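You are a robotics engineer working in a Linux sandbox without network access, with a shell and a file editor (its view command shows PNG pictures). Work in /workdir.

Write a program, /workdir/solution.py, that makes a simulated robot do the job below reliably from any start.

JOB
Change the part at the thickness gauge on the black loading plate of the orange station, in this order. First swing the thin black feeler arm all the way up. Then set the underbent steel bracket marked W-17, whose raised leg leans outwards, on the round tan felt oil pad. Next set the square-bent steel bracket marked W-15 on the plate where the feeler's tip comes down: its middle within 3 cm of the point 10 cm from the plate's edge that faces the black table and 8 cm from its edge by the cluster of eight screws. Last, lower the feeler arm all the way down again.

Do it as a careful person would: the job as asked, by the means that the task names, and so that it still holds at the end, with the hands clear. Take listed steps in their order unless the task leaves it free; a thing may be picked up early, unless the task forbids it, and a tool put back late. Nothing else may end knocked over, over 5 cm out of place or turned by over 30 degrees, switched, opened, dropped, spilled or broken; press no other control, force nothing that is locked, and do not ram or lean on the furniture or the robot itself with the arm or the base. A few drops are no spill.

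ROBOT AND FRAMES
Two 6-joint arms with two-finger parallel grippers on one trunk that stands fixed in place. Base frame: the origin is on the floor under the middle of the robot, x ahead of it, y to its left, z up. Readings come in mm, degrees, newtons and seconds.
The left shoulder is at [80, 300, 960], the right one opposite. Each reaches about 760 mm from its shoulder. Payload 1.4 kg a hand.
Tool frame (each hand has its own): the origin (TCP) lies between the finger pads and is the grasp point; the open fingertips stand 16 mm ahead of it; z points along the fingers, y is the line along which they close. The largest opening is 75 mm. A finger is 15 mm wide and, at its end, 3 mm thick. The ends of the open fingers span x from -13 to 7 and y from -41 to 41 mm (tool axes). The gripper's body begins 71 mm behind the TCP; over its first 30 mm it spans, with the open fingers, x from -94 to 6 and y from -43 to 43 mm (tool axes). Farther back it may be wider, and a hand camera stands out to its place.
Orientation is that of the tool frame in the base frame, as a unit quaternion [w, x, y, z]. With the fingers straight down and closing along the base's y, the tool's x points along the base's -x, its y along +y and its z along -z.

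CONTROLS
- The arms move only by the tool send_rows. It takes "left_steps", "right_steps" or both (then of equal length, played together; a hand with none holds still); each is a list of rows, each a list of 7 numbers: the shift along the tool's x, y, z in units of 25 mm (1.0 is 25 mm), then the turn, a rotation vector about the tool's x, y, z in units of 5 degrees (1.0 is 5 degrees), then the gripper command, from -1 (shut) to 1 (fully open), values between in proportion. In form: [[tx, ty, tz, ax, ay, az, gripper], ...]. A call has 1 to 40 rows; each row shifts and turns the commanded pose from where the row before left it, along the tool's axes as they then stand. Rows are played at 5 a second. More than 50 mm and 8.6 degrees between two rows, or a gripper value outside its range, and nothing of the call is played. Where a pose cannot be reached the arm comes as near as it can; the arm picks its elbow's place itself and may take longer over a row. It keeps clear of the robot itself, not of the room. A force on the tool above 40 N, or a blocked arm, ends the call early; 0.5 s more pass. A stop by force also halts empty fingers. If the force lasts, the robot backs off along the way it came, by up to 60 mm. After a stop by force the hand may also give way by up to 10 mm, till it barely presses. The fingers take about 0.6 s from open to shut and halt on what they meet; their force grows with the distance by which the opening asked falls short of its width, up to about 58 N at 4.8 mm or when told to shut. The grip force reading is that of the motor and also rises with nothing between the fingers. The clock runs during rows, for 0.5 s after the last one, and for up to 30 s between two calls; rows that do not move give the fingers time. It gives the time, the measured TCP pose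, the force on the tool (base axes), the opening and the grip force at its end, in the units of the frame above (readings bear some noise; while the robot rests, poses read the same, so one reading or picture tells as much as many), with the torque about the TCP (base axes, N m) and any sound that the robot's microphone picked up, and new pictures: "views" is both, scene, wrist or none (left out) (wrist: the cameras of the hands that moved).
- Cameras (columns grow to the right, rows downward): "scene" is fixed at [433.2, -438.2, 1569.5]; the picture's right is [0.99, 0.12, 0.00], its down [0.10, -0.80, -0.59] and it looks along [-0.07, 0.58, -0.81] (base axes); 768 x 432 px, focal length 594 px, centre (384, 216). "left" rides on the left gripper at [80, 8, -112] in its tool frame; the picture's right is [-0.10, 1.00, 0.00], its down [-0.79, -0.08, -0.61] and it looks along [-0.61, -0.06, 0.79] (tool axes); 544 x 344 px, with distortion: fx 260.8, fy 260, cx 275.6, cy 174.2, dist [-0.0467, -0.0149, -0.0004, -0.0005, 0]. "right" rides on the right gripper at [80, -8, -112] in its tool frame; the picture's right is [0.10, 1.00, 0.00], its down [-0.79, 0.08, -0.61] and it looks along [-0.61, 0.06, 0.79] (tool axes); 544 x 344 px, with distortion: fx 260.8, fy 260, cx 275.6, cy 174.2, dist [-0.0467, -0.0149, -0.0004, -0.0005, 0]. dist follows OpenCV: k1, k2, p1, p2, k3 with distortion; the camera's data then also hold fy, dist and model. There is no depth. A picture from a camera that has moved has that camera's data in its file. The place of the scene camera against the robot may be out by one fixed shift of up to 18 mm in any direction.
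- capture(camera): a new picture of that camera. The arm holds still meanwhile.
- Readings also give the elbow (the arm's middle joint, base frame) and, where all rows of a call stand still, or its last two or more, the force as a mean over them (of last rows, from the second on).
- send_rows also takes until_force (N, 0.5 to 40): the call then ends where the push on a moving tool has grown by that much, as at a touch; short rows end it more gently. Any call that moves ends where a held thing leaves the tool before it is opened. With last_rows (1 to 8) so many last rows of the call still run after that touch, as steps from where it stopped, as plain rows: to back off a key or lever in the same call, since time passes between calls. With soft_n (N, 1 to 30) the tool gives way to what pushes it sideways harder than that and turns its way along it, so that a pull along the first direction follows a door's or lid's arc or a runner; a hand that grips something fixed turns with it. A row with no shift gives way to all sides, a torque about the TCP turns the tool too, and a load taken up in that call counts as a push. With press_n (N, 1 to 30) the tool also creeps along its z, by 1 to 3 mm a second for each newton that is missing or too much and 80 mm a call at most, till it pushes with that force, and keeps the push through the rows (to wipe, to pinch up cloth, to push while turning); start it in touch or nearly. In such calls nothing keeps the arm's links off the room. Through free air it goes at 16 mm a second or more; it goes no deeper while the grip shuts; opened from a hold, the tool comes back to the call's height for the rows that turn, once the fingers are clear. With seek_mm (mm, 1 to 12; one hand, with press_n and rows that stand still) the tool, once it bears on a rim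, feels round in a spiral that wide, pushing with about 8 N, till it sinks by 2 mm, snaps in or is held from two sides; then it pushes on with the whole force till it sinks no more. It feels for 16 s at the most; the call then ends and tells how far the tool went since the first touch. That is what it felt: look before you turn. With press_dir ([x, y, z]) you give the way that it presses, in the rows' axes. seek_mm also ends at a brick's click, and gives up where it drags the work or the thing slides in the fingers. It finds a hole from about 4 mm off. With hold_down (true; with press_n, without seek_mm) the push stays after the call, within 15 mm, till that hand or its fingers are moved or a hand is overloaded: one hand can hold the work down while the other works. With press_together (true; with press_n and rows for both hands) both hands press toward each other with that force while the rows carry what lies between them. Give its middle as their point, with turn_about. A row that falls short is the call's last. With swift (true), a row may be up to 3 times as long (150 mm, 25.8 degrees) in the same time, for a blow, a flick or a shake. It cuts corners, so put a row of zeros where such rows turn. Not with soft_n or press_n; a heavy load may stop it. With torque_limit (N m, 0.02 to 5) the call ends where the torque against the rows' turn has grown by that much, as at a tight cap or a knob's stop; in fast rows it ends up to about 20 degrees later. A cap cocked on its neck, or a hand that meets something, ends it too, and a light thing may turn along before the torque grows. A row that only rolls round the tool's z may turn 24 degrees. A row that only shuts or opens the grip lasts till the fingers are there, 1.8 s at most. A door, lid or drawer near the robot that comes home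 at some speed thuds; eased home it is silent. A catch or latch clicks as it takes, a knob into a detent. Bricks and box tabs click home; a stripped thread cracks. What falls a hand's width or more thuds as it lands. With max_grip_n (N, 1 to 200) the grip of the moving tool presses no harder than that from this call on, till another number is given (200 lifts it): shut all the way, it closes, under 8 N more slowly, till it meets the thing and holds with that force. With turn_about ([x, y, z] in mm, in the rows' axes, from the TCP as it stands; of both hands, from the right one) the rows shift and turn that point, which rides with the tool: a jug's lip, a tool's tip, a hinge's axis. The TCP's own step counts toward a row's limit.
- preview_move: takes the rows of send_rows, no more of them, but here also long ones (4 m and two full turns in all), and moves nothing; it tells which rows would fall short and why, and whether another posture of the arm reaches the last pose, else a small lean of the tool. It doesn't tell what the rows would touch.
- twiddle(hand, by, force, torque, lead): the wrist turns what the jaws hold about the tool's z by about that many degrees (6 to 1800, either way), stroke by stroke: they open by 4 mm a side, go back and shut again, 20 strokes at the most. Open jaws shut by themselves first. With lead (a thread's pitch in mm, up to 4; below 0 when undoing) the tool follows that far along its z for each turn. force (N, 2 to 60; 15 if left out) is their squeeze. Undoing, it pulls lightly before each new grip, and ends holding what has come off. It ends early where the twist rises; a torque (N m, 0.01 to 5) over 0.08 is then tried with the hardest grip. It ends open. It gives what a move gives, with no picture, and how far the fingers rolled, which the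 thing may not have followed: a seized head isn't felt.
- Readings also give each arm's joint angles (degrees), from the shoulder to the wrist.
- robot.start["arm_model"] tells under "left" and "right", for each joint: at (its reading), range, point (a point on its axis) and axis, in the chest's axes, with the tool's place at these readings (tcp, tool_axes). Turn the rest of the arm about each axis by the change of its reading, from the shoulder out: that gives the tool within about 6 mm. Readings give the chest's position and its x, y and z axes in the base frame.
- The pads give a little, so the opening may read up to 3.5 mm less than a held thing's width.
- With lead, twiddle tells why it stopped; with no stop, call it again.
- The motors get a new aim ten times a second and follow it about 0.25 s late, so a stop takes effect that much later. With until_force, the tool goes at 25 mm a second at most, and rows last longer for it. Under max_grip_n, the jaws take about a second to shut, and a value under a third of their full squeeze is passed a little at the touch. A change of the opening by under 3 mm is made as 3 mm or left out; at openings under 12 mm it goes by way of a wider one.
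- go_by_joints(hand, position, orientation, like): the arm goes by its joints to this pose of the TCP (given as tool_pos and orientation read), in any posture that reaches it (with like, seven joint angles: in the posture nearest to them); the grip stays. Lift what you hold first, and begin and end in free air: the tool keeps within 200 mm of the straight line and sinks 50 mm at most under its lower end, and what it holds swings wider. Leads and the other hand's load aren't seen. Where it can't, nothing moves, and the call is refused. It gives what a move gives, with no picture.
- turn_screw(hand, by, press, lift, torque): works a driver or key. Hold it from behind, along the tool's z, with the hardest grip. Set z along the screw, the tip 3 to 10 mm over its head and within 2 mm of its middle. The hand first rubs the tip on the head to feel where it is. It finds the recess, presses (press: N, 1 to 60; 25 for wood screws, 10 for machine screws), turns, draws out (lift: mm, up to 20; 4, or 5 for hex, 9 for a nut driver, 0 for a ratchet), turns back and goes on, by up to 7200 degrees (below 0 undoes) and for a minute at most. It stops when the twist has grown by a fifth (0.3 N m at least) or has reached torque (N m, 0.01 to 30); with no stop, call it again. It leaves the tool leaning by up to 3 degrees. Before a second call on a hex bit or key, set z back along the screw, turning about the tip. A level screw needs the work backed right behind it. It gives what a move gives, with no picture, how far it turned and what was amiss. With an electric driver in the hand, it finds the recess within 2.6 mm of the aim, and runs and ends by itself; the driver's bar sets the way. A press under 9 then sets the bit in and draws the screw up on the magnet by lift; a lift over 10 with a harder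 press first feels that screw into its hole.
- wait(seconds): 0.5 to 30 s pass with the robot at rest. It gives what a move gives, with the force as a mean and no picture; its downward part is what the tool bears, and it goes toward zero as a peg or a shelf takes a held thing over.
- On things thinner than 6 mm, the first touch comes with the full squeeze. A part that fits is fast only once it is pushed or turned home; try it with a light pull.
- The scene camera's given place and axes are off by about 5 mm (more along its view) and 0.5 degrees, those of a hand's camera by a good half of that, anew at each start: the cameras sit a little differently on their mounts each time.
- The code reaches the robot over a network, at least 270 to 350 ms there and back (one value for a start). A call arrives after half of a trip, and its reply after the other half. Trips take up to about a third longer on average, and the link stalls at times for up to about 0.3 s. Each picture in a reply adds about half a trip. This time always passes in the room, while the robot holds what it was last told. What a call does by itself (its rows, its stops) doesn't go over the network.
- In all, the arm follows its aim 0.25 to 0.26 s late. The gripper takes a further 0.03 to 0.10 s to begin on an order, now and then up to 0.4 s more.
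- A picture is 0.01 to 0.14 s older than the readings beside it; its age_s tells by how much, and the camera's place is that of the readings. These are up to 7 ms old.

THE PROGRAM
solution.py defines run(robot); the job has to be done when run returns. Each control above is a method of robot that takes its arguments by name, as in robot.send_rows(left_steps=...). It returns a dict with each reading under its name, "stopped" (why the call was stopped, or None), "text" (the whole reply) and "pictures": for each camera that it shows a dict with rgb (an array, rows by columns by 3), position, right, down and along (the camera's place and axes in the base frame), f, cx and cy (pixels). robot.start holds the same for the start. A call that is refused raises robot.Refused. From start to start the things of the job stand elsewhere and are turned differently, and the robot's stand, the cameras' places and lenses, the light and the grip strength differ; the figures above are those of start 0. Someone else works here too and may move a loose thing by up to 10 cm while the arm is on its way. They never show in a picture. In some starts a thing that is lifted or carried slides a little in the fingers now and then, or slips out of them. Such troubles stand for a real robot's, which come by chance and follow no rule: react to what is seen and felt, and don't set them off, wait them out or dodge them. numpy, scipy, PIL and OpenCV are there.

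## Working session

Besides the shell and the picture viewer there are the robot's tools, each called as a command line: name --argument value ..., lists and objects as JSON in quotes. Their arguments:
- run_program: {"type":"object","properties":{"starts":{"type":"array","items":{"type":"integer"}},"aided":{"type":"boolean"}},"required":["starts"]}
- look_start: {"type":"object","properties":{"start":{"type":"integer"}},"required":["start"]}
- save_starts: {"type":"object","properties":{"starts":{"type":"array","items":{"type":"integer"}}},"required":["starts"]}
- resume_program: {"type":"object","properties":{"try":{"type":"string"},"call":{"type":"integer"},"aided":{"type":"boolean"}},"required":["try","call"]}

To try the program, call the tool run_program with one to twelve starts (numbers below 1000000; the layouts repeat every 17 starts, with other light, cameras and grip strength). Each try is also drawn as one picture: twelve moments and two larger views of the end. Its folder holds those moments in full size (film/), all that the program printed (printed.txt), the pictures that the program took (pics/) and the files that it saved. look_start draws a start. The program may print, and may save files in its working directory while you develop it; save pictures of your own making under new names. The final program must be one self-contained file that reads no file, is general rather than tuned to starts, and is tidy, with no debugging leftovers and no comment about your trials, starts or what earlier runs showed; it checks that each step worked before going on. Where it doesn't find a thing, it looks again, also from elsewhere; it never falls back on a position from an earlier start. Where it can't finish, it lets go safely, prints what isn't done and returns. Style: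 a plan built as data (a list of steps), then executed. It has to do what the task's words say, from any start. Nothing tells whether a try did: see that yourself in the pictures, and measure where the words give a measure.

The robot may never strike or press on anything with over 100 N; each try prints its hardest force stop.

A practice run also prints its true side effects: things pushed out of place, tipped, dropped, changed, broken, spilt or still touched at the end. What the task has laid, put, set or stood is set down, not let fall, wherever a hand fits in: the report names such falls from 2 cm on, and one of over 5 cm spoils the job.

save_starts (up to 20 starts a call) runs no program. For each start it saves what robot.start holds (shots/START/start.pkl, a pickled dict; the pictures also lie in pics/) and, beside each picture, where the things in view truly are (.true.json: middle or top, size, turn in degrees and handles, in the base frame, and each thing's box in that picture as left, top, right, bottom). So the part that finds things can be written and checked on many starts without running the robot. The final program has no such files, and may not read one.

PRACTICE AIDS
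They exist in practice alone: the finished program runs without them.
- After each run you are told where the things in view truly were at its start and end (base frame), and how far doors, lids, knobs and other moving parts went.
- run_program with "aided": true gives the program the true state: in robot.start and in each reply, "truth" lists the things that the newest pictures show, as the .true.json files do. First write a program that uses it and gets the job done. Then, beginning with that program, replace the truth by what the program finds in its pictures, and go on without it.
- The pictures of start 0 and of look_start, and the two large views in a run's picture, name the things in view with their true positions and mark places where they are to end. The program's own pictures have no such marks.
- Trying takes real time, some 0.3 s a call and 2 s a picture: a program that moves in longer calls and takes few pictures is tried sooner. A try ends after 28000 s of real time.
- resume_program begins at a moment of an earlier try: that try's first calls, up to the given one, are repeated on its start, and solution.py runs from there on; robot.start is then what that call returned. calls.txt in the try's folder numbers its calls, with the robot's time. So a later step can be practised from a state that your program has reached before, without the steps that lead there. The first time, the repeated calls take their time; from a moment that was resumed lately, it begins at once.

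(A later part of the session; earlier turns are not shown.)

```bash
cd /workdir/dev && cat all.py hd.py show.py off.py common.py mont.py; ls ../runs ../runs/003_start8 ../shots | head -80
```

```text
exec(''.join(open('/workdir/dev/'+f).read() for f in('p1_base.py','p2_see.py','p3_kin.py','p4_arm.py','p5_plan.py','p6_job.py','hd.py')))
import common,time,pickle,sys
from mont import mont
np.set_printoptions(suppress=True,precision=1,linewidth=170)
def qT(r,h): 
    q=r[h+'_orientation'];return pose(Rotation.from_quat([q[1],q[2],q[3],q[0]]).as_matrix(),r[h+'_tool_pos'])
NM={'W-17':'underbent steel bracket','W-15':'steel angle bracket','pad':'felt oil pad'}
def Tof(B,t): return inv(B)@shift([*t['centre'][:2],800])@turn(t['yaw']*Z)
def crop(v,pts,extra=(),half=60,out=360,color=(0,255,0)):
    px=v.project(pts);c=(px.max(0)+px.min(0))/2;half=max(20,(px.max(0)-px.min(0)).max()*0.65);k=out/2/half
    M=np.array([[k,0,out/2-k*c[0]],[0,k,out/2-k*c[1]]]);im=cv2.warpAffine(np.uint8(v.rgb),M,(out,out),flags=cv2.INTER_CUBIC)
    for p in px: cv2.circle(im,tuple(np.int32((p*k+M[:,2])*8)),8,color,-1,cv2.LINE_AA,3)
    return im
def wire(v,im,solids,M=None,color=(0,255,0)):
    for T,half,_ in solids:
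        C=grid(*zip(-half,half))
        for a,b in itertools.combinations(range(8),2):
            if (C[a]!=C[b]).sum()==1:
                P=apply(T,np.linspace(C[a],C[b],12));P[:,2]=np.maximum(P[:,2],0)
                if apply(inv(v.pose),P)[:,2].min()<20: continue
                px=v.project(P)
                if M is not None: px=px*M[0,0]+M[:,2]
                cv2.polylines(im,[np.int32(px*8)],False,color,1,cv2.LINE_AA,3)
def zoom(v,pts,out=520):
    px=v.project(pts);c=(px.max(0)+px.min(0))/2;half=min(260,max(20,(px.max(0)-px.min(0)).max()*0.55));k=out/2/half
    M=np.array([[k,0,out/2-k*c[0]],[0,k,out/2-k*c[1]]]);return cv2.warpAffine(np.uint8(v.rgb),M,(out,out),flags=cv2.INTER_CUBIC),M
def views_of(L):
    out={}
    for k,d in L['views'].items():
        v=View(dict(rgb=d['rgb'],down=d['read'][:3,1],along=d['read'][:3,2],position=d['read'][:3,3],f=d['focal'][0],fy=d['focal'][1],cx=d['centre'][0]+.5,cy=d['centre'][1]+.5,dist=d['lens']))
        v.pose=d['pose'];v.exact=d['exact'];out[k]=v
    balls=[]
    for h,(tool,w,cam,err,read,plate) in L['tools'].items():
        a=ARMS[h];a.plate=plate;balls.append(np.c_[a.balls(tool,w)])
    for v in out.values(): v.prepare(np.concatenate(balls))
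    return out
class Fake: pass
if 'Arm' in globals():
    _r=Fake();_r.start=common.load(0)[0];ARMS={h:Arm(_r,h) for h in SIDES}
def truth_of(L):
    B=L['B'];w={}
    for k,x in L['truth'].items():
        w[k]=feeler_pose(float(x)) if k=='feeler' else inv(B)@shift([*x['centre'][:2],x['foot_top_z'][0]])@turn(x['yaw']*Z)
    return w
exec(open('all.py').read())
log=pickle.load(open(f'../runs/{sys.argv[1]}/log.pkl','rb'));ims=[]
print([L['n'] for L in log])
for L in log:
    if str(L['n']) not in sys.argv[2:]: continue
    w=truth_of(L) if L['B'] is not None else L['where']
    for k,v in views_of(L).items():
        im,M=zoom(v,grid((-50,180),(110,330),(0,40)),600)
        m=cv2.warpAffine(np.uint8(v.depth<9e3),M,(600,600));cv2.drawContours(im,cv2.findContours(m,cv2.RETR_LIST,cv2.CHAIN_APPROX_NONE)[0],-1,(0,0,255),1)
        for n,T in w.items():
            if n not in LOOKS: continue
            for p in v.project(apply(T,LOOKS[n].edges)): cv2.circle(im,tuple(np.int32((p*M[0,0]+M[:,2])*8)),8,(0,255,0),-1,cv2.LINE_AA,3)
            print(k,n,v.rate(LOOKS[n],T[None],1.2).ravel(),end=' ')
        print();ims.append(im)
mont(ims,3)
exec(''.join(open(f).read() for f in('p1_base.py','p2_see.py','p3_kin.py','p4_arm.py','p5_plan.py','hd.py')))
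class Fake: pass
def setup(s):
    d,T=common.load(s);R,o=common.frame(T);B=pose(R,o);r=Fake();r.start=d
    arms=[Arm(r,h) for h in SIDES]
    for a in arms: a.plate=B
    sc=inv(B)@View(d['pictures']['scene']).read
    where={k:Tof(B,T[NM[k]]) for k in NM};where['feeler']=feeler_pose(0.)
    for a,b in zip(arms,arms[::-1]): a.home=where[a.side]=home_of(a,b,sc)
    return arms,where,B
def desc(m,name,where):
    if m.hold is None: return 'NONE'
    h=m.hold;z=h.tool[:3,2]
    sk=turn_of(inv(where[name])@h.tool@inv(h.grip))
    return f'{h.arm.side[0]} risk {m.risk:.2f} hold {h.risk:.2f} open {h.opening:.0f} tilt {np.degrees(np.arccos(-z[2])):.0f} skew {sk.round()} at {place_of(h.grip).round()} q {h.arm.joints(h.tool).round()} goal {place_of(m.goal)[:2].round()} {yaw_of(m.goal):.0f}'
def plan(arms,where,out=print):
    t=time.time()
    down=lambda w: feeler_move(arms,w,0.).risk
    def w15(w,later=lambda w:0): return bracket_move(bracket_holds(arms,w,'W-15'),w,'W-15',*gauge_goals(w),later)
    m1=feeler_move(arms,where,40.);out('  up  ',desc(m1,'feeler',where),'%.1fs'%(time.time()-t));where={**where,'feeler':feeler_pose(40.)}
    m2=bracket_move(bracket_holds(arms,where,'W-17'),where,'W-17',*pad_goals(where),lambda w:risk_table(bracket_holds(arms,w,'W-15',2),w,'W-15',*gauge_goals(w)).min(initial=9));out('  W17 ',desc(m2,'W-17',where),'%.1fs'%(time.time()-t))
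    where['W-17']=m2.goal if m2.hold else pad_goals(where)[0][0]
    m3=w15(where,down);out('  W15 ',desc(m3,'W-15',where),'%.1fs'%(time.time()-t))
    where['W-15']=m3.goal if m3.hold else gauge_goals(where)[0][0]
    m4=feeler_move(arms,where,0.);out('  down',desc(m4,'feeler',where),'%.1fs'%(time.time()-t))
    return m1,m2,m3,m4
if __name__=='__main__':
  for s in map(int,sys.argv[1:]):
    arms,where,B=setup(s)
    print(s,*[f'{place_of(B@a.home).round()} {a.joints(a.home).round()}' for a in arms],*[f'{k} {place_of(where[k])[:2].round()} {yaw_of(where[k]):.0f}' for k in NM])
    plan(arms,where)
import pickle,json,numpy as np,cv2
def load(s):
    d=pickle.load(open(f'/workdir/shots/{s}/start.pkl','rb'))
    t=json.load(open(f'/workdir/shots/{s}/pics/000_scene.true.json'))
    return d,{th['name']:th for th in t['things']}
def proj(c,P):
    P=np.asarray(P,float)-c['position']
    x=P@np.array(c['right']);y=P@np.array(c['down']);z=P@np.array(c['along'])
    x=x/z;y=y/z
    if 'dist' in c:
        k1,k2,p1,p2,k3=c['dist'];r2=x*x+y*y
        k=1+k1*r2+k2*r2**2+k3*r2**3
        x,y=x*k+2*p1*x*y+p2*(r2+2*x*x),y*k+p1*(r2+2*y*y)+2*p2*x*y
    return np.stack([c['cx']+c['f']*x,c['cy']+c.get('fy',c['f'])*y],-1)
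def frame(T):
    a=T['thickness feeler arm'];ax=np.array(a['axis']);ax/=np.linalg.norm(ax)
    R=np.array([ax,np.cross([0,0,1],ax),[0,0,1]]).T
    o=np.array(a['pivot'],float);o[2]=800
    return R,o
import sys,cv2,numpy as np
def mont(ims,cols,out='/tmp/o.png',gamma=0.65):
    h=max(i.shape[0] for i in ims);w=max(i.shape[1] for i in ims)
    W=np.zeros((h*((len(ims)+cols-1)//cols),w*cols,3),np.uint8)
    for k,i in enumerate(ims): W[k//cols*h:k//cols*h+i.shape[0],k%cols*w:k%cols*w+i.shape[1]]=i
    cv2.imwrite(out,(255*(W/255.)**gamma).astype(np.uint8)[...,::-1])
if __name__=='__main__':
    ims=[]
    for f in sys.argv[2:]:
        i=cv2.imread(f)[...,::-1].copy();cv2.putText(i,f.split('/')[-1],(3,12),0,0.45,(0,255,0));ims.append(i)
    mont(ims,int(sys.argv[1]))
../runs:
002_start3
003_start7
003_start8

../runs/003_start8:
calls.txt
film
film.png
log.pkl
pics
printed.txt
solution.py
trace.txt

../shots:
0
1
10
11
12
13
14
15
16
2
3
4
5
6
7
8
9
```

```bash
cd /workdir && cat runs/003_start8/trace.txt | cut -c1-220
```

```text
    #1 send l n7 t2.1 F[-5.6, -0.1, -4.2] w75.0 g0.0 
  move l to [ 399  301 1016] miss [15.1  0.4 -3.1] [-0  -3.9  0.1] q[  0  26  50 102  -0   0] 
    #2 send r n7 t4.4 F[-5.8, -0.5, -3.1] w75.0 g0.1 
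  move r to [ 398 -300 1015] miss [ 4.5  0.8 -2.7] [ 0.1 -1.1  0.2] q[  0  26  51 102  -0  -0] 
    #4 send l n13 t9.1 F[1.7, 0.7, 3.3] w75.0 g0.1 
  move l to [  4 490 264] miss [-1   2.9  1.6] [-0.3 -0.2  0.1] q[-27 -25  93  82  -4   8] 
    #7 send r n17 t14.6 F[1.9, 0.8, 2.1] w75.0 g0.2 
  move r to [-209  275  265] miss [-1.7  0.3  1.6] [ 0.4 -0.2  0.1] q[ 46 -15  87  79  -6  10] 
  #9 fix l n19 [13   2.1 -5.8] [ 4.2 -0.5  0.2]
  #10 fix r n15 [-1.5 -9.1 -3.1] [-1.5  2.3  1.5]
 #11 LOCATE feeler -0.7 q0.24/292 [true -0.0] | pad [119 265   0] y1 t0 q0.82/166 [true [120 265] z0 y-151 t0] | W-17 [ 15 278   0] y9 t0 q0.44/208 [true [ 15 278] z0 y10 t0] | W-15 [ 95 162   0] y-90 t0 q0.48/212 [true 
TAKE feeler right risk 0.12 open 36 tilt 30 skew [-0 -0 -0] at [  0 174  31] cpu 6
    #12 send r n15 t24.8 F[-6.0, -1.3, -0.9] w35.9 g0.0 
  move r to [-63 192 114] miss [-1.4  0.6 -1.7] [0.1 0.2 0 ] q[26 15 95 40  9 60] 
  #13 fix r n9 [-1.4 -7.5 -3.8] [-0.8  2.4  1.9]
    #14 send r n8 t27.8 F[-4.2, -1.1, 1.3] w35.9 g0.1 
  move r to [-29 175  79] miss [-1.9  0.6 -1.3] [ 0.1  0.1 -0 ] q[24 24 93 32 10 74] 
  #15 fix l n19 [12.7  2.1 -6.1] [ 4.3 -0.4  0.2]
  #16 fix r n11 [-1.1 -7.6 -4.6] [-0.8  2.4  1.8]
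  moved False
    #18 send r n12 t33.3 F[-3.7, -1.3, 0.9] w35.9 g0.1 
    #19 send r n2 t34.5 F[-4.4, -1.1, 1.9] w35.9 g0.1 
  move r to [  0 175  29] miss [1.5 0.6 0.3] [ 0.1 -0.2  0.1] q[25 34 90 25  9 75] [true -0.0]
    #20 send r n3 t37.0 F[-3.4, -1.6, 0.5] w17.6 g19.0 
    #21 send r n22 t42.2 F[-9.9, 2.3, -1.5] w17.0 g16.4 
  move r to [  0  85 130] miss [-3.1  6.5 -9.2] [ 0.3  3  -0.2] q[ 6 57 38 78 52 68] [true 40.0]
    #22 send r n3 t43.9 F[-5.4, 0.3, -0.5] w35.9 g0.2 
    #23 send r n9 t46.5 F[-0.7, 1.1, -0.7] w35.9 g0.0 
  move r to [-21  81 180] miss [-0   0.1  0 ] [-0.3  0.2 -0.1] q[ 4 54 33 91 51 65] [true 39.7]
    #24 send r n23 t52.0 F[2.5, 0.5, 2.9] w35.9 g0.0 
  move r to [-209  275  265] miss [-2.4  0.5  0.2] [ 0.1 -0.2  0.2] q[ 48 -17  87  77  -7  14] 
  #25 fix l n19 [12.4  2.4 -6.8] [ 4.2 -0.5  0.1]
  #26 fix r n19 [-1.1 -9.5 -3.5] [-1.6  2.5  1.5]
 #27 LOCATE feeler 39.6 q0.30/292 [true 39.7] | pad [119 265   0] y3 t0 q0.81/166 [true [120 265] z0 y-151 t0] | W-17 [ 15 278   0] y9 t0 q0.44/208 [true [ 15 278] z0 y10 t0] | W-15 [ 95 162   0] y-90 t0 q0.44/212 [true 
TAKE W-17 left risk 0.08 open 24 tilt 46 skew [-0 -0  0] at [24 32 29] cpu 16
    #28 send l n16 t67.0 F[-0.7, 2.9, 1.7] w24.1 g0.2 
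  move l to [ 32 376  99] miss [ 1.2  2.3 -4 ] [0.3 0.4 0.2] q[-54   6 117  31  37  59] 
  #29 fix l n9 [18.9 -3.8 -0.8] [ 3.7 -2.4 -0.1]
    #30 send l n6 t69.6 F[-1.7, 3.0, -0.1] w24.1 g0.1 
  move l to [ 27 346  77] miss [-1.1 -1.3 -1.2] [-0.2  0.5  0 ] q[-57  16 117  22  40  67] 
  #31 fix l n12 [19.2 -4.6 -1.1] [ 3.7 -2.6 -0.1]
  #32 fix r n16 [-1.3 -8.8 -3.3] [-1.7  2.6  1.6]
  moved False
    #34 send l n12 t75.0 F[-2.7, 2.9, 1.0] w24.1 g0.0 
  move l to [ 33 314  29] miss [-0.2  1.4  0 ] [ 0.1 -0.2  0.3] q[-55  29 112  13  39  68] [true [ 15 278] z0 y10 t0]
    #35 send l n3 t77.1 F[-1.7, 2.0, 0.9] w1.5 g50.0 
    #36 send l n4 t78.8 F[-0.9, -1.0, -2.6] w1.5 g50.5 
  move l to [ 34 313  47] miss [ 0.8  2.7 -2.4] [ 0.7 -0.3 -0 ] q[-55  26 111  17  40  69] [true [ 15 281] z13 y9 t1]
  #37 fix l n16 [16.2 -4.9 -2.9] [ 4  -2.4 -0.3]
  #38 fix r n14 [-1.3 -8.8 -3.5] [-1.8  2.7  1.8]
  in hand W-17 [ 15 280  13] y9 t1 [true [ 15 281] z13 y9 t1] slid [ 1.7 -0.6  1.1] [-1.6  0.6 -0.7] q0.65
  moved False
    #40 send l n18 t85.6 F[-3.0, 1.8, 0.1] w1.5 g49.6 
    #41 send l n2 t86.9 F[-3.0, 1.4, -0.6] w1.5 g50.2 
  move l to [131 306  66] miss [ 0.5 -1.6 -0.1] [ 0.3  0.3 -0.2] q[-38  25 106  18  33  80] [true [114 268] z32 y15 t3]
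  #42 fix l n7 [12.6 -5.8 -3.9] [ 4.2 -1.2 -0.4]
  #43 fix r n19 [-1.3 -8.7 -3.4] [-1.9  2.7  1.8]
  in hand W-17 [114 268  35] y14 t1 [true [114 268] z32 y15 t3] slid [-0.2 -0.3  0.4] [-1   0.1  0.5] q0.57
  moved False
    #45 send l n6 t91.0 F[-0.4, -0.2, 2.6] w1.5 g49.9 
    #46 send l n2 t92.3 F[-2.2, 1.0, 1.6] w1.5 g49.8 
  move l to [131 306  52] miss [-0.4  1.3 -2.1] [0.1 0.6 0 ] q[-38  27 106  16  34  79] [true [118 271] z19 y16 t3]
    #47 send l n3 t93.7 F[0.2, 0.2, 2.6] w1.5 g50.6 
  move l to [131 306  46] miss [ 1.6 -1.1  2 ] [-1  -0.3  0 ] q[-38  28 107  14  34  79] [true [120 268] z19 y16 t1]
    #48 send l n3 t95.4 F[-0.8, 0.8, 0.8] w22.5 g0.0 
    #49 send l n9 t98.0 F[3.8, -3.6, -3.0] w22.5 g0.1 
  move l to [138 340  94] miss [-0.9  1.6 -0.6] [ 0.2 -0.2  0.1] q[-36  15 112  20  33  81] [true [120 269] z19 y15 t0]
    #50 send l n19 t102.7 F[-0.8, -0.6, -1.5] w22.5 g0.1 
  move l to [  4 490 264] miss [-0   1.9  0.9] [-0.5 -0   0 ] q[-28 -30  96  80  -6   5] 
  #51 fix l n21 [12.6  1.8 -6.6] [ 4.3 -0.5  0.2]
  #52 fix r n21 [-1.7 -9  -3.5] [-1.8  2.6  1.8]
 #53 LOCATE feeler 39.7 q0.33/204 [true 39.7] | pad [119 264   0] y2 t0 q0.33/166 [true [120 265] z0 y-151 t0] | W-17 [121 269  19] y14 t0 q0.36/208 [true [120 269] z19 y15 t0] | W-15 [ 95 162   0] y-90 t0 q0.44/212 [tru
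TAKE W-15 left risk 0.05 open 24 tilt 24 skew [-0 -0 -0] at [-4 24 26] cpu 28
    #54 send l n21 t118.5 F[-6.2, 3.0, -0.7] w22.5 g0.2 
  move l to [103 217 108] miss [2.5 0.9 2 ] [-0.3 -0   0.4] q[-27  39  55  58  -9  15] 
  #55 fix l n14 [ 9.9 -1.3 -7 ] [ 4.6 -0.5  0.3]
    #56 send l n8 t121.6 F[-4.5, 1.3, 1.0] w22.5 g0.0 
  move l to [119 172  84] miss [0.7 0.5 2.9] [-0.4 -0.1  0.5] q[-26  54  33  65 -10  17] 
  #57 fix l n14 [ 7.3 -0.7 -7.6] [ 4.7 -0.5  0 ]
  #58 fix r n21 [-1.8 -8.8 -3.6] [-1.9  2.6  1.8]
  moved False
    #60 send l n12 t127.0 F[0.0, 0.5, 2.4] w22.5 g0.0 
    #61 send l n2 t128.2 F[-6.5, 3.4, 0.6] w22.5 g0.1 
    #62 send l n2 t129.4 F[-7.0, 2.7, 0.1] w22.5 g0.1 
    #63 send l n2 t130.7 F[1.9, -0.8, -0.1] w22.5 g0.2 
  move l to [119 165  26] miss [ 0.2 -0  -2.5] [0.3 0.4 0.2] q[-26  58  39  56 -10  17] [true [ 95 162] z0 y-89 t0]
    #64 send l n3 t132.5 F[-6.4, 2.7, 0.2] w1.5 g49.7 
    #65 send l n4 t134.2 F[-1.7, 1.0, -1.0] w1.5 g49.5 
  move l to [118 168  38] miss [-2.6  4.2 -7.9] [ 1.3  0.5 -0.1] q[-26  58  37  59 -10  17] [true [ 92 170] z8 y-90 t2]
  #66 fix l n12 [ 9.3  0.3 -8.5] [ 4.7 -0.5  0.2]
  #67 fix r n20 [-2.1 -9.5 -3.6] [-1.8  2.5  1.9]
  in hand W-15 [ 92 170   9] y-90 t2 [true [ 93 169] z8 y-90 t2] slid [-2.7 -1.4 -4.9] [0.3 0.1 0.3] q0.52
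  moved False
    #69 send l n14 t140.0 F[5.2, -4.0, -0.7] w1.5 g49.9 
    #70 send l n2 t141.3 F[-1.4, 1.7, -2.0] w1.5 g50.2 
  move l to [ 39 220  38] miss [-0.6  1.9  0.3] [ 0.6  0.3 -0.1] q[-36  39  72  43   7 -19] [true [ 23 206] z17 y-60 t1]
  #71 fix l n13 [12.9 -0  -7.5] [ 4.8 -1.1  0.1]
  #72 fix r n20 [-1.9 -9.4 -3.6] [-1.8  2.6  1.9]
  in hand W-15 [ 22 205  18] y-61 t1 [true [ 23 206] z18 y-60 t1] slid [-0.2 -0.2  0.1] [ 0.3 -1.6  0.6] q0.62
  moved False
    #74 send l n6 t145.4 F[1.4, -0.3, 0.8] w1.5 g50.1 
    #75 send l n2 t146.7 F[-4.3, 3.8, -0.7] w1.5 g50.0 
    #76 send l n2 t147.9 F[-4.4, 3.1, -0.4] w1.5 g50.1 
  move l to [ 39 220  24] miss [-0.5  1.1 -0.5] [ 0.6  0.1 -0.2] q[-36  41  71  43   6 -20] [true [ 20 206] z3 y-59 t2]
    #77 send l n3 t149.4 F[2.0, -1.1, 3.7] w1.5 g50.4 
  move l to [ 39 220  18] miss [-1.2 -1.5  2.1] [-0.3  0.3 -0.3] q[-36  41  72  42   6 -20] [true [ 19 203] z0 y-59 t1]
    #78 send l n3 t151.0 F[2.3, -0.9, 2.7] w22.5 g0.1 
    #79 send l n9 t153.7 F[0.9, -0.2, -2.4] w22.5 g0.1 
  move l to [ 40 214  77] miss [-0.5  1.3 -2.2] [0.1 0.2 0.1] q[-35  39  62  54   6 -20] [true [ 19 203] z0 y-60 t0]
    #80 send l n21 t158.8 F[-0.6, -1.8, -2.5] w22.5 g0.2 
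  move l to [  4 490 264] miss [0.2 1.7 0.6] [-0.3 -0.2  0.2] q[-28 -29  95  80  -6   5] 
  #81 fix l n22 [12.6  2.2 -7.2] [ 4.2 -0.5  0.2]
  #82 fix r n22 [-1.9 -9.7 -3.5] [-1.8  2.5  1.9]
 #83 LOCATE feeler 39.6 q0.34/215 [true 39.7] | pad [119 264   0] y4 t0 q0.32/166 [true [120 265] z0 y-151 t0] | W-17 [121 269  19] y15 t0 q0.34/208 [true [120 269] z19 y15 t0] | W-15 [ 18 203   0] y-61 t0 q0.49/206 [tru
TAKE feeler right risk 0.07 open 36 tilt 12 skew [-0  0 -0] at [  1 153  24] cpu 34
    #84 send r n18 t169.3 F[-6.5, -1.7, -2.2] w35.9 g0.1 
  move r to [-52  81 164] miss [-1.4 -0   0 ] [0  0.2 0.3] q[15 36 47 81  5 58] 
  #85 fix r n5 [-2.2 -3.3 -0.6] [-0.6  1.7  2.1]
    #86 send r n8 t172.4 F[-9.2, -1.8, -3.3] w35.9 g0.1 
  move r to [-10  60 144] miss [-1  -0.2 -1.5] [ 0   0.2 -0.1] q[14 56 17 94  5 72] 
  #87 fix l n23 [13.1  2  -6.6] [ 4  -0.5  0.2]
  #88 only 2 screws
  moved True
PRINT Traceback (most recent call last):
  File "solution.py", line 1147, in run
    try: _run(_Robot(robot))
         ~~~~^^^^^^^^^^^^^^^
  File "solution.py", line 1084, in run
    act()
    ~~~^^
  File "solution.py", line 1083, in <lambda>
    lambda: cell.swing_feeler(DOWN)):
            ~~~~~~~~~~~~~~~~~^^^^^^
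  File "solution.py", line 1031, in swing_feeler
    self.take("feeler", hold, 20)
    ~~~~~~~~~^^^^^^^^^^^^^^^^^^^^
  File "solution.py", line 1141, in _take2
    return _take(s, name, h, *a)
  File "solution.py", line 1015, in take
    raise Trouble("something on the plate has been moved")
<run_path>.Trouble: something on the plate has been moved

cpu 35
```

View /workdir/start0/pics/000_scene.png

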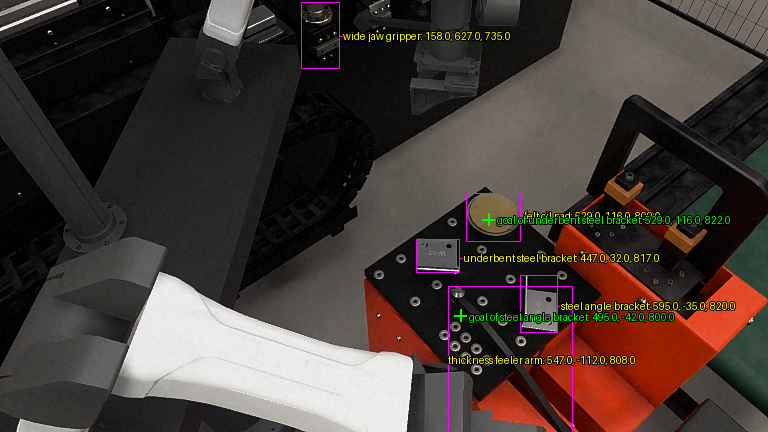

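View /workdir/runs/003_start8/film.png

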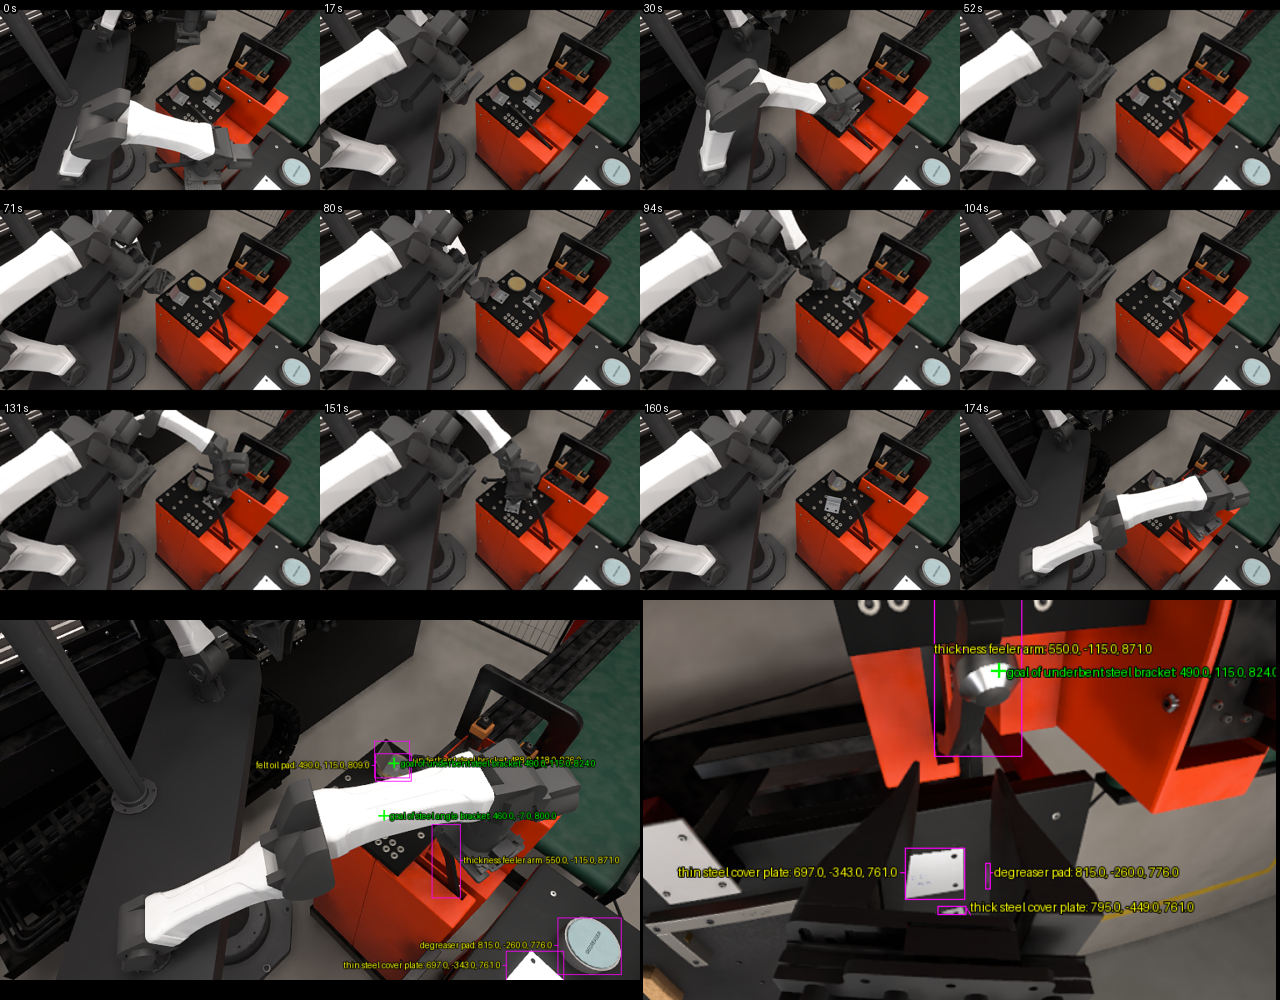

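```bash
cd /workdir && cat runs/003_start7/trace.txt | cut -c1-320 | head -30; cat runs/003_start8/printed.txt | tail -30 | cut -c1-600; head -20 runs/003_start8/calls.txt
```

```text
    #1 send l n7 t2.1 F[-1.1, -0.6, -0.3] w75.0 g0.0 
  move l to [ 397  302 1015] miss [ 4.7  0.3 -2.7] [ 0.1 -1  -0 ] q[  0  26  51 102   0   0] 
    #2 send r n7 t4.3 F[-6.0, -0.5, -4.2] w75.0 g0.0 
  move r to [ 397 -301 1014] miss [ 6.1  0.5 -3.9] [ 0.1 -1.1  0 ] q[  0  26  51 102  -0  -0] 
    #4 send l n15 t9.4 F[1.5, -0.7, 3.1] w75.0 g0.1 
  move l to [  5 490 264] miss [-2   1.3  1.5] [-0.3 -0.1 -0.2] q[-34 -16  88  78  -1   1] 
    #7 send r n13 t14.0 F[2.2, 0.3, 1.0] w75.0 g0.0 
  move r to [-209  276  264] miss [-0.8 -0.8  1.3] [ 0.2 -0.3  0.2] q[ 33 -17  88  78   1  -2] 
  #9 fix l n19 [-8.5  3.6 -0.2] [0.8 2  2 ]
  #10 fix r n16 [-11.8   2.3   6.5] [ 1  -1.9 -1.4]
 #11 LOCATE feeler -0.6 q0.15/267 [true -0.0] | pad [147 264   0] y-1 t0 q0.74/166 [true [148 264] z0 y-105 t0] | W-17 [ 27 251   0] y-132 t0 q0.47/212 [true [ 27 250] z0 y-133 t0] | W-15 [ 94 150   0] y-17 t0 q0.35/188 [true [ 94 151] z0 y-16 t0] |
TAKE feeler right risk 0.13 open 36 tilt 42 skew [-0 -0 -0] at [  1 173  29] cpu 6
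    #12 send r n15 t23.7 F[-3.1, -1.7, -0.2] w36.0 g0.0 
  move r to [-64 194 114] miss [-0.7  0.6 -1.5] [0.1 0.2 0.3] q[ 28  13 101  28 -17  57] 
  #13 fix r n10 [-10.8   1.5   6.4] [ 1  -2  -0.7]
    #14 send r n8 t26.7 F[-3.0, -3.0, 0.4] w36.0 g0.1 
  move r to [-28 175  78] miss [ 1   1.2 -2 ] [ 0.1 -0.1  0.1] q[ 29  24  96  25 -22  73] 
  #15 fix l n19 [-8.6  3.6  0.1] [0.9 2.1 2 ]
  #16 fix r n10 [-11   -1.5   5.7] [ 0.8 -2.1 -1.2]
  moved True
PRINT Traceback (most recent call last):
  File "solution.py", line 1147, in run
    try: _run(_Robot(robot))
         ~~~~^^^^^^^^^^^^^^^
  File "solution.py", line 1084, in run
    act()
    ~~~^^
  File "solution.py", line 1080, in <lambda>
    for act in (lambda: cell.swing_feeler(UP),
                        ~~~~~~~~~~~~~~~~~^^^^
Traceback (most recent call last):
  File "solution.py", line 1147, in run
    try: _run(_Robot(robot))
         ~~~~^^^^^^^^^^^^^^^
  File "solution.py", line 1084, in run
    act()
    ~~~^^
  File "solution.py", line 1083, in <lambda>
    lambda: cell.swing_feeler(DOWN)):
            ~~~~~~~~~~~~~~~~~^^^^^^
  File "solution.py", line 1031, in swing_feeler
    self.take("feeler", hold, 20)
    ~~~~~~~~~^^^^^^^^^^^^^^^^^^^^
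  File "solution.py", line 1141, in _take2
    return _take(s, name, h, *a)
  File "solution.py", line 1015, in take
    raise Trouble("something on the plate has been moved")
<run_path>.Trouble: something on the plate has been moved

1 2.1 s send_rows
2 4.4 s send_rows
3 5.4 s capture
4 9.1 s send_rows
5 9.4 s capture
6 10.2 s capture
7 14.6 s send_rows
8 14.9 s capture
9 15.7 s capture
10 16.4 s capture
11 17.1 s capture
12 24.8 s send_rows
13 25.1 s capture
14 27.8 s send_rows
15 28.2 s capture
16 28.9 s capture
17 29.6 s capture
18 33.3 s send_rows
19 34.5 s send_rows
20 37.0 s send_rows
```

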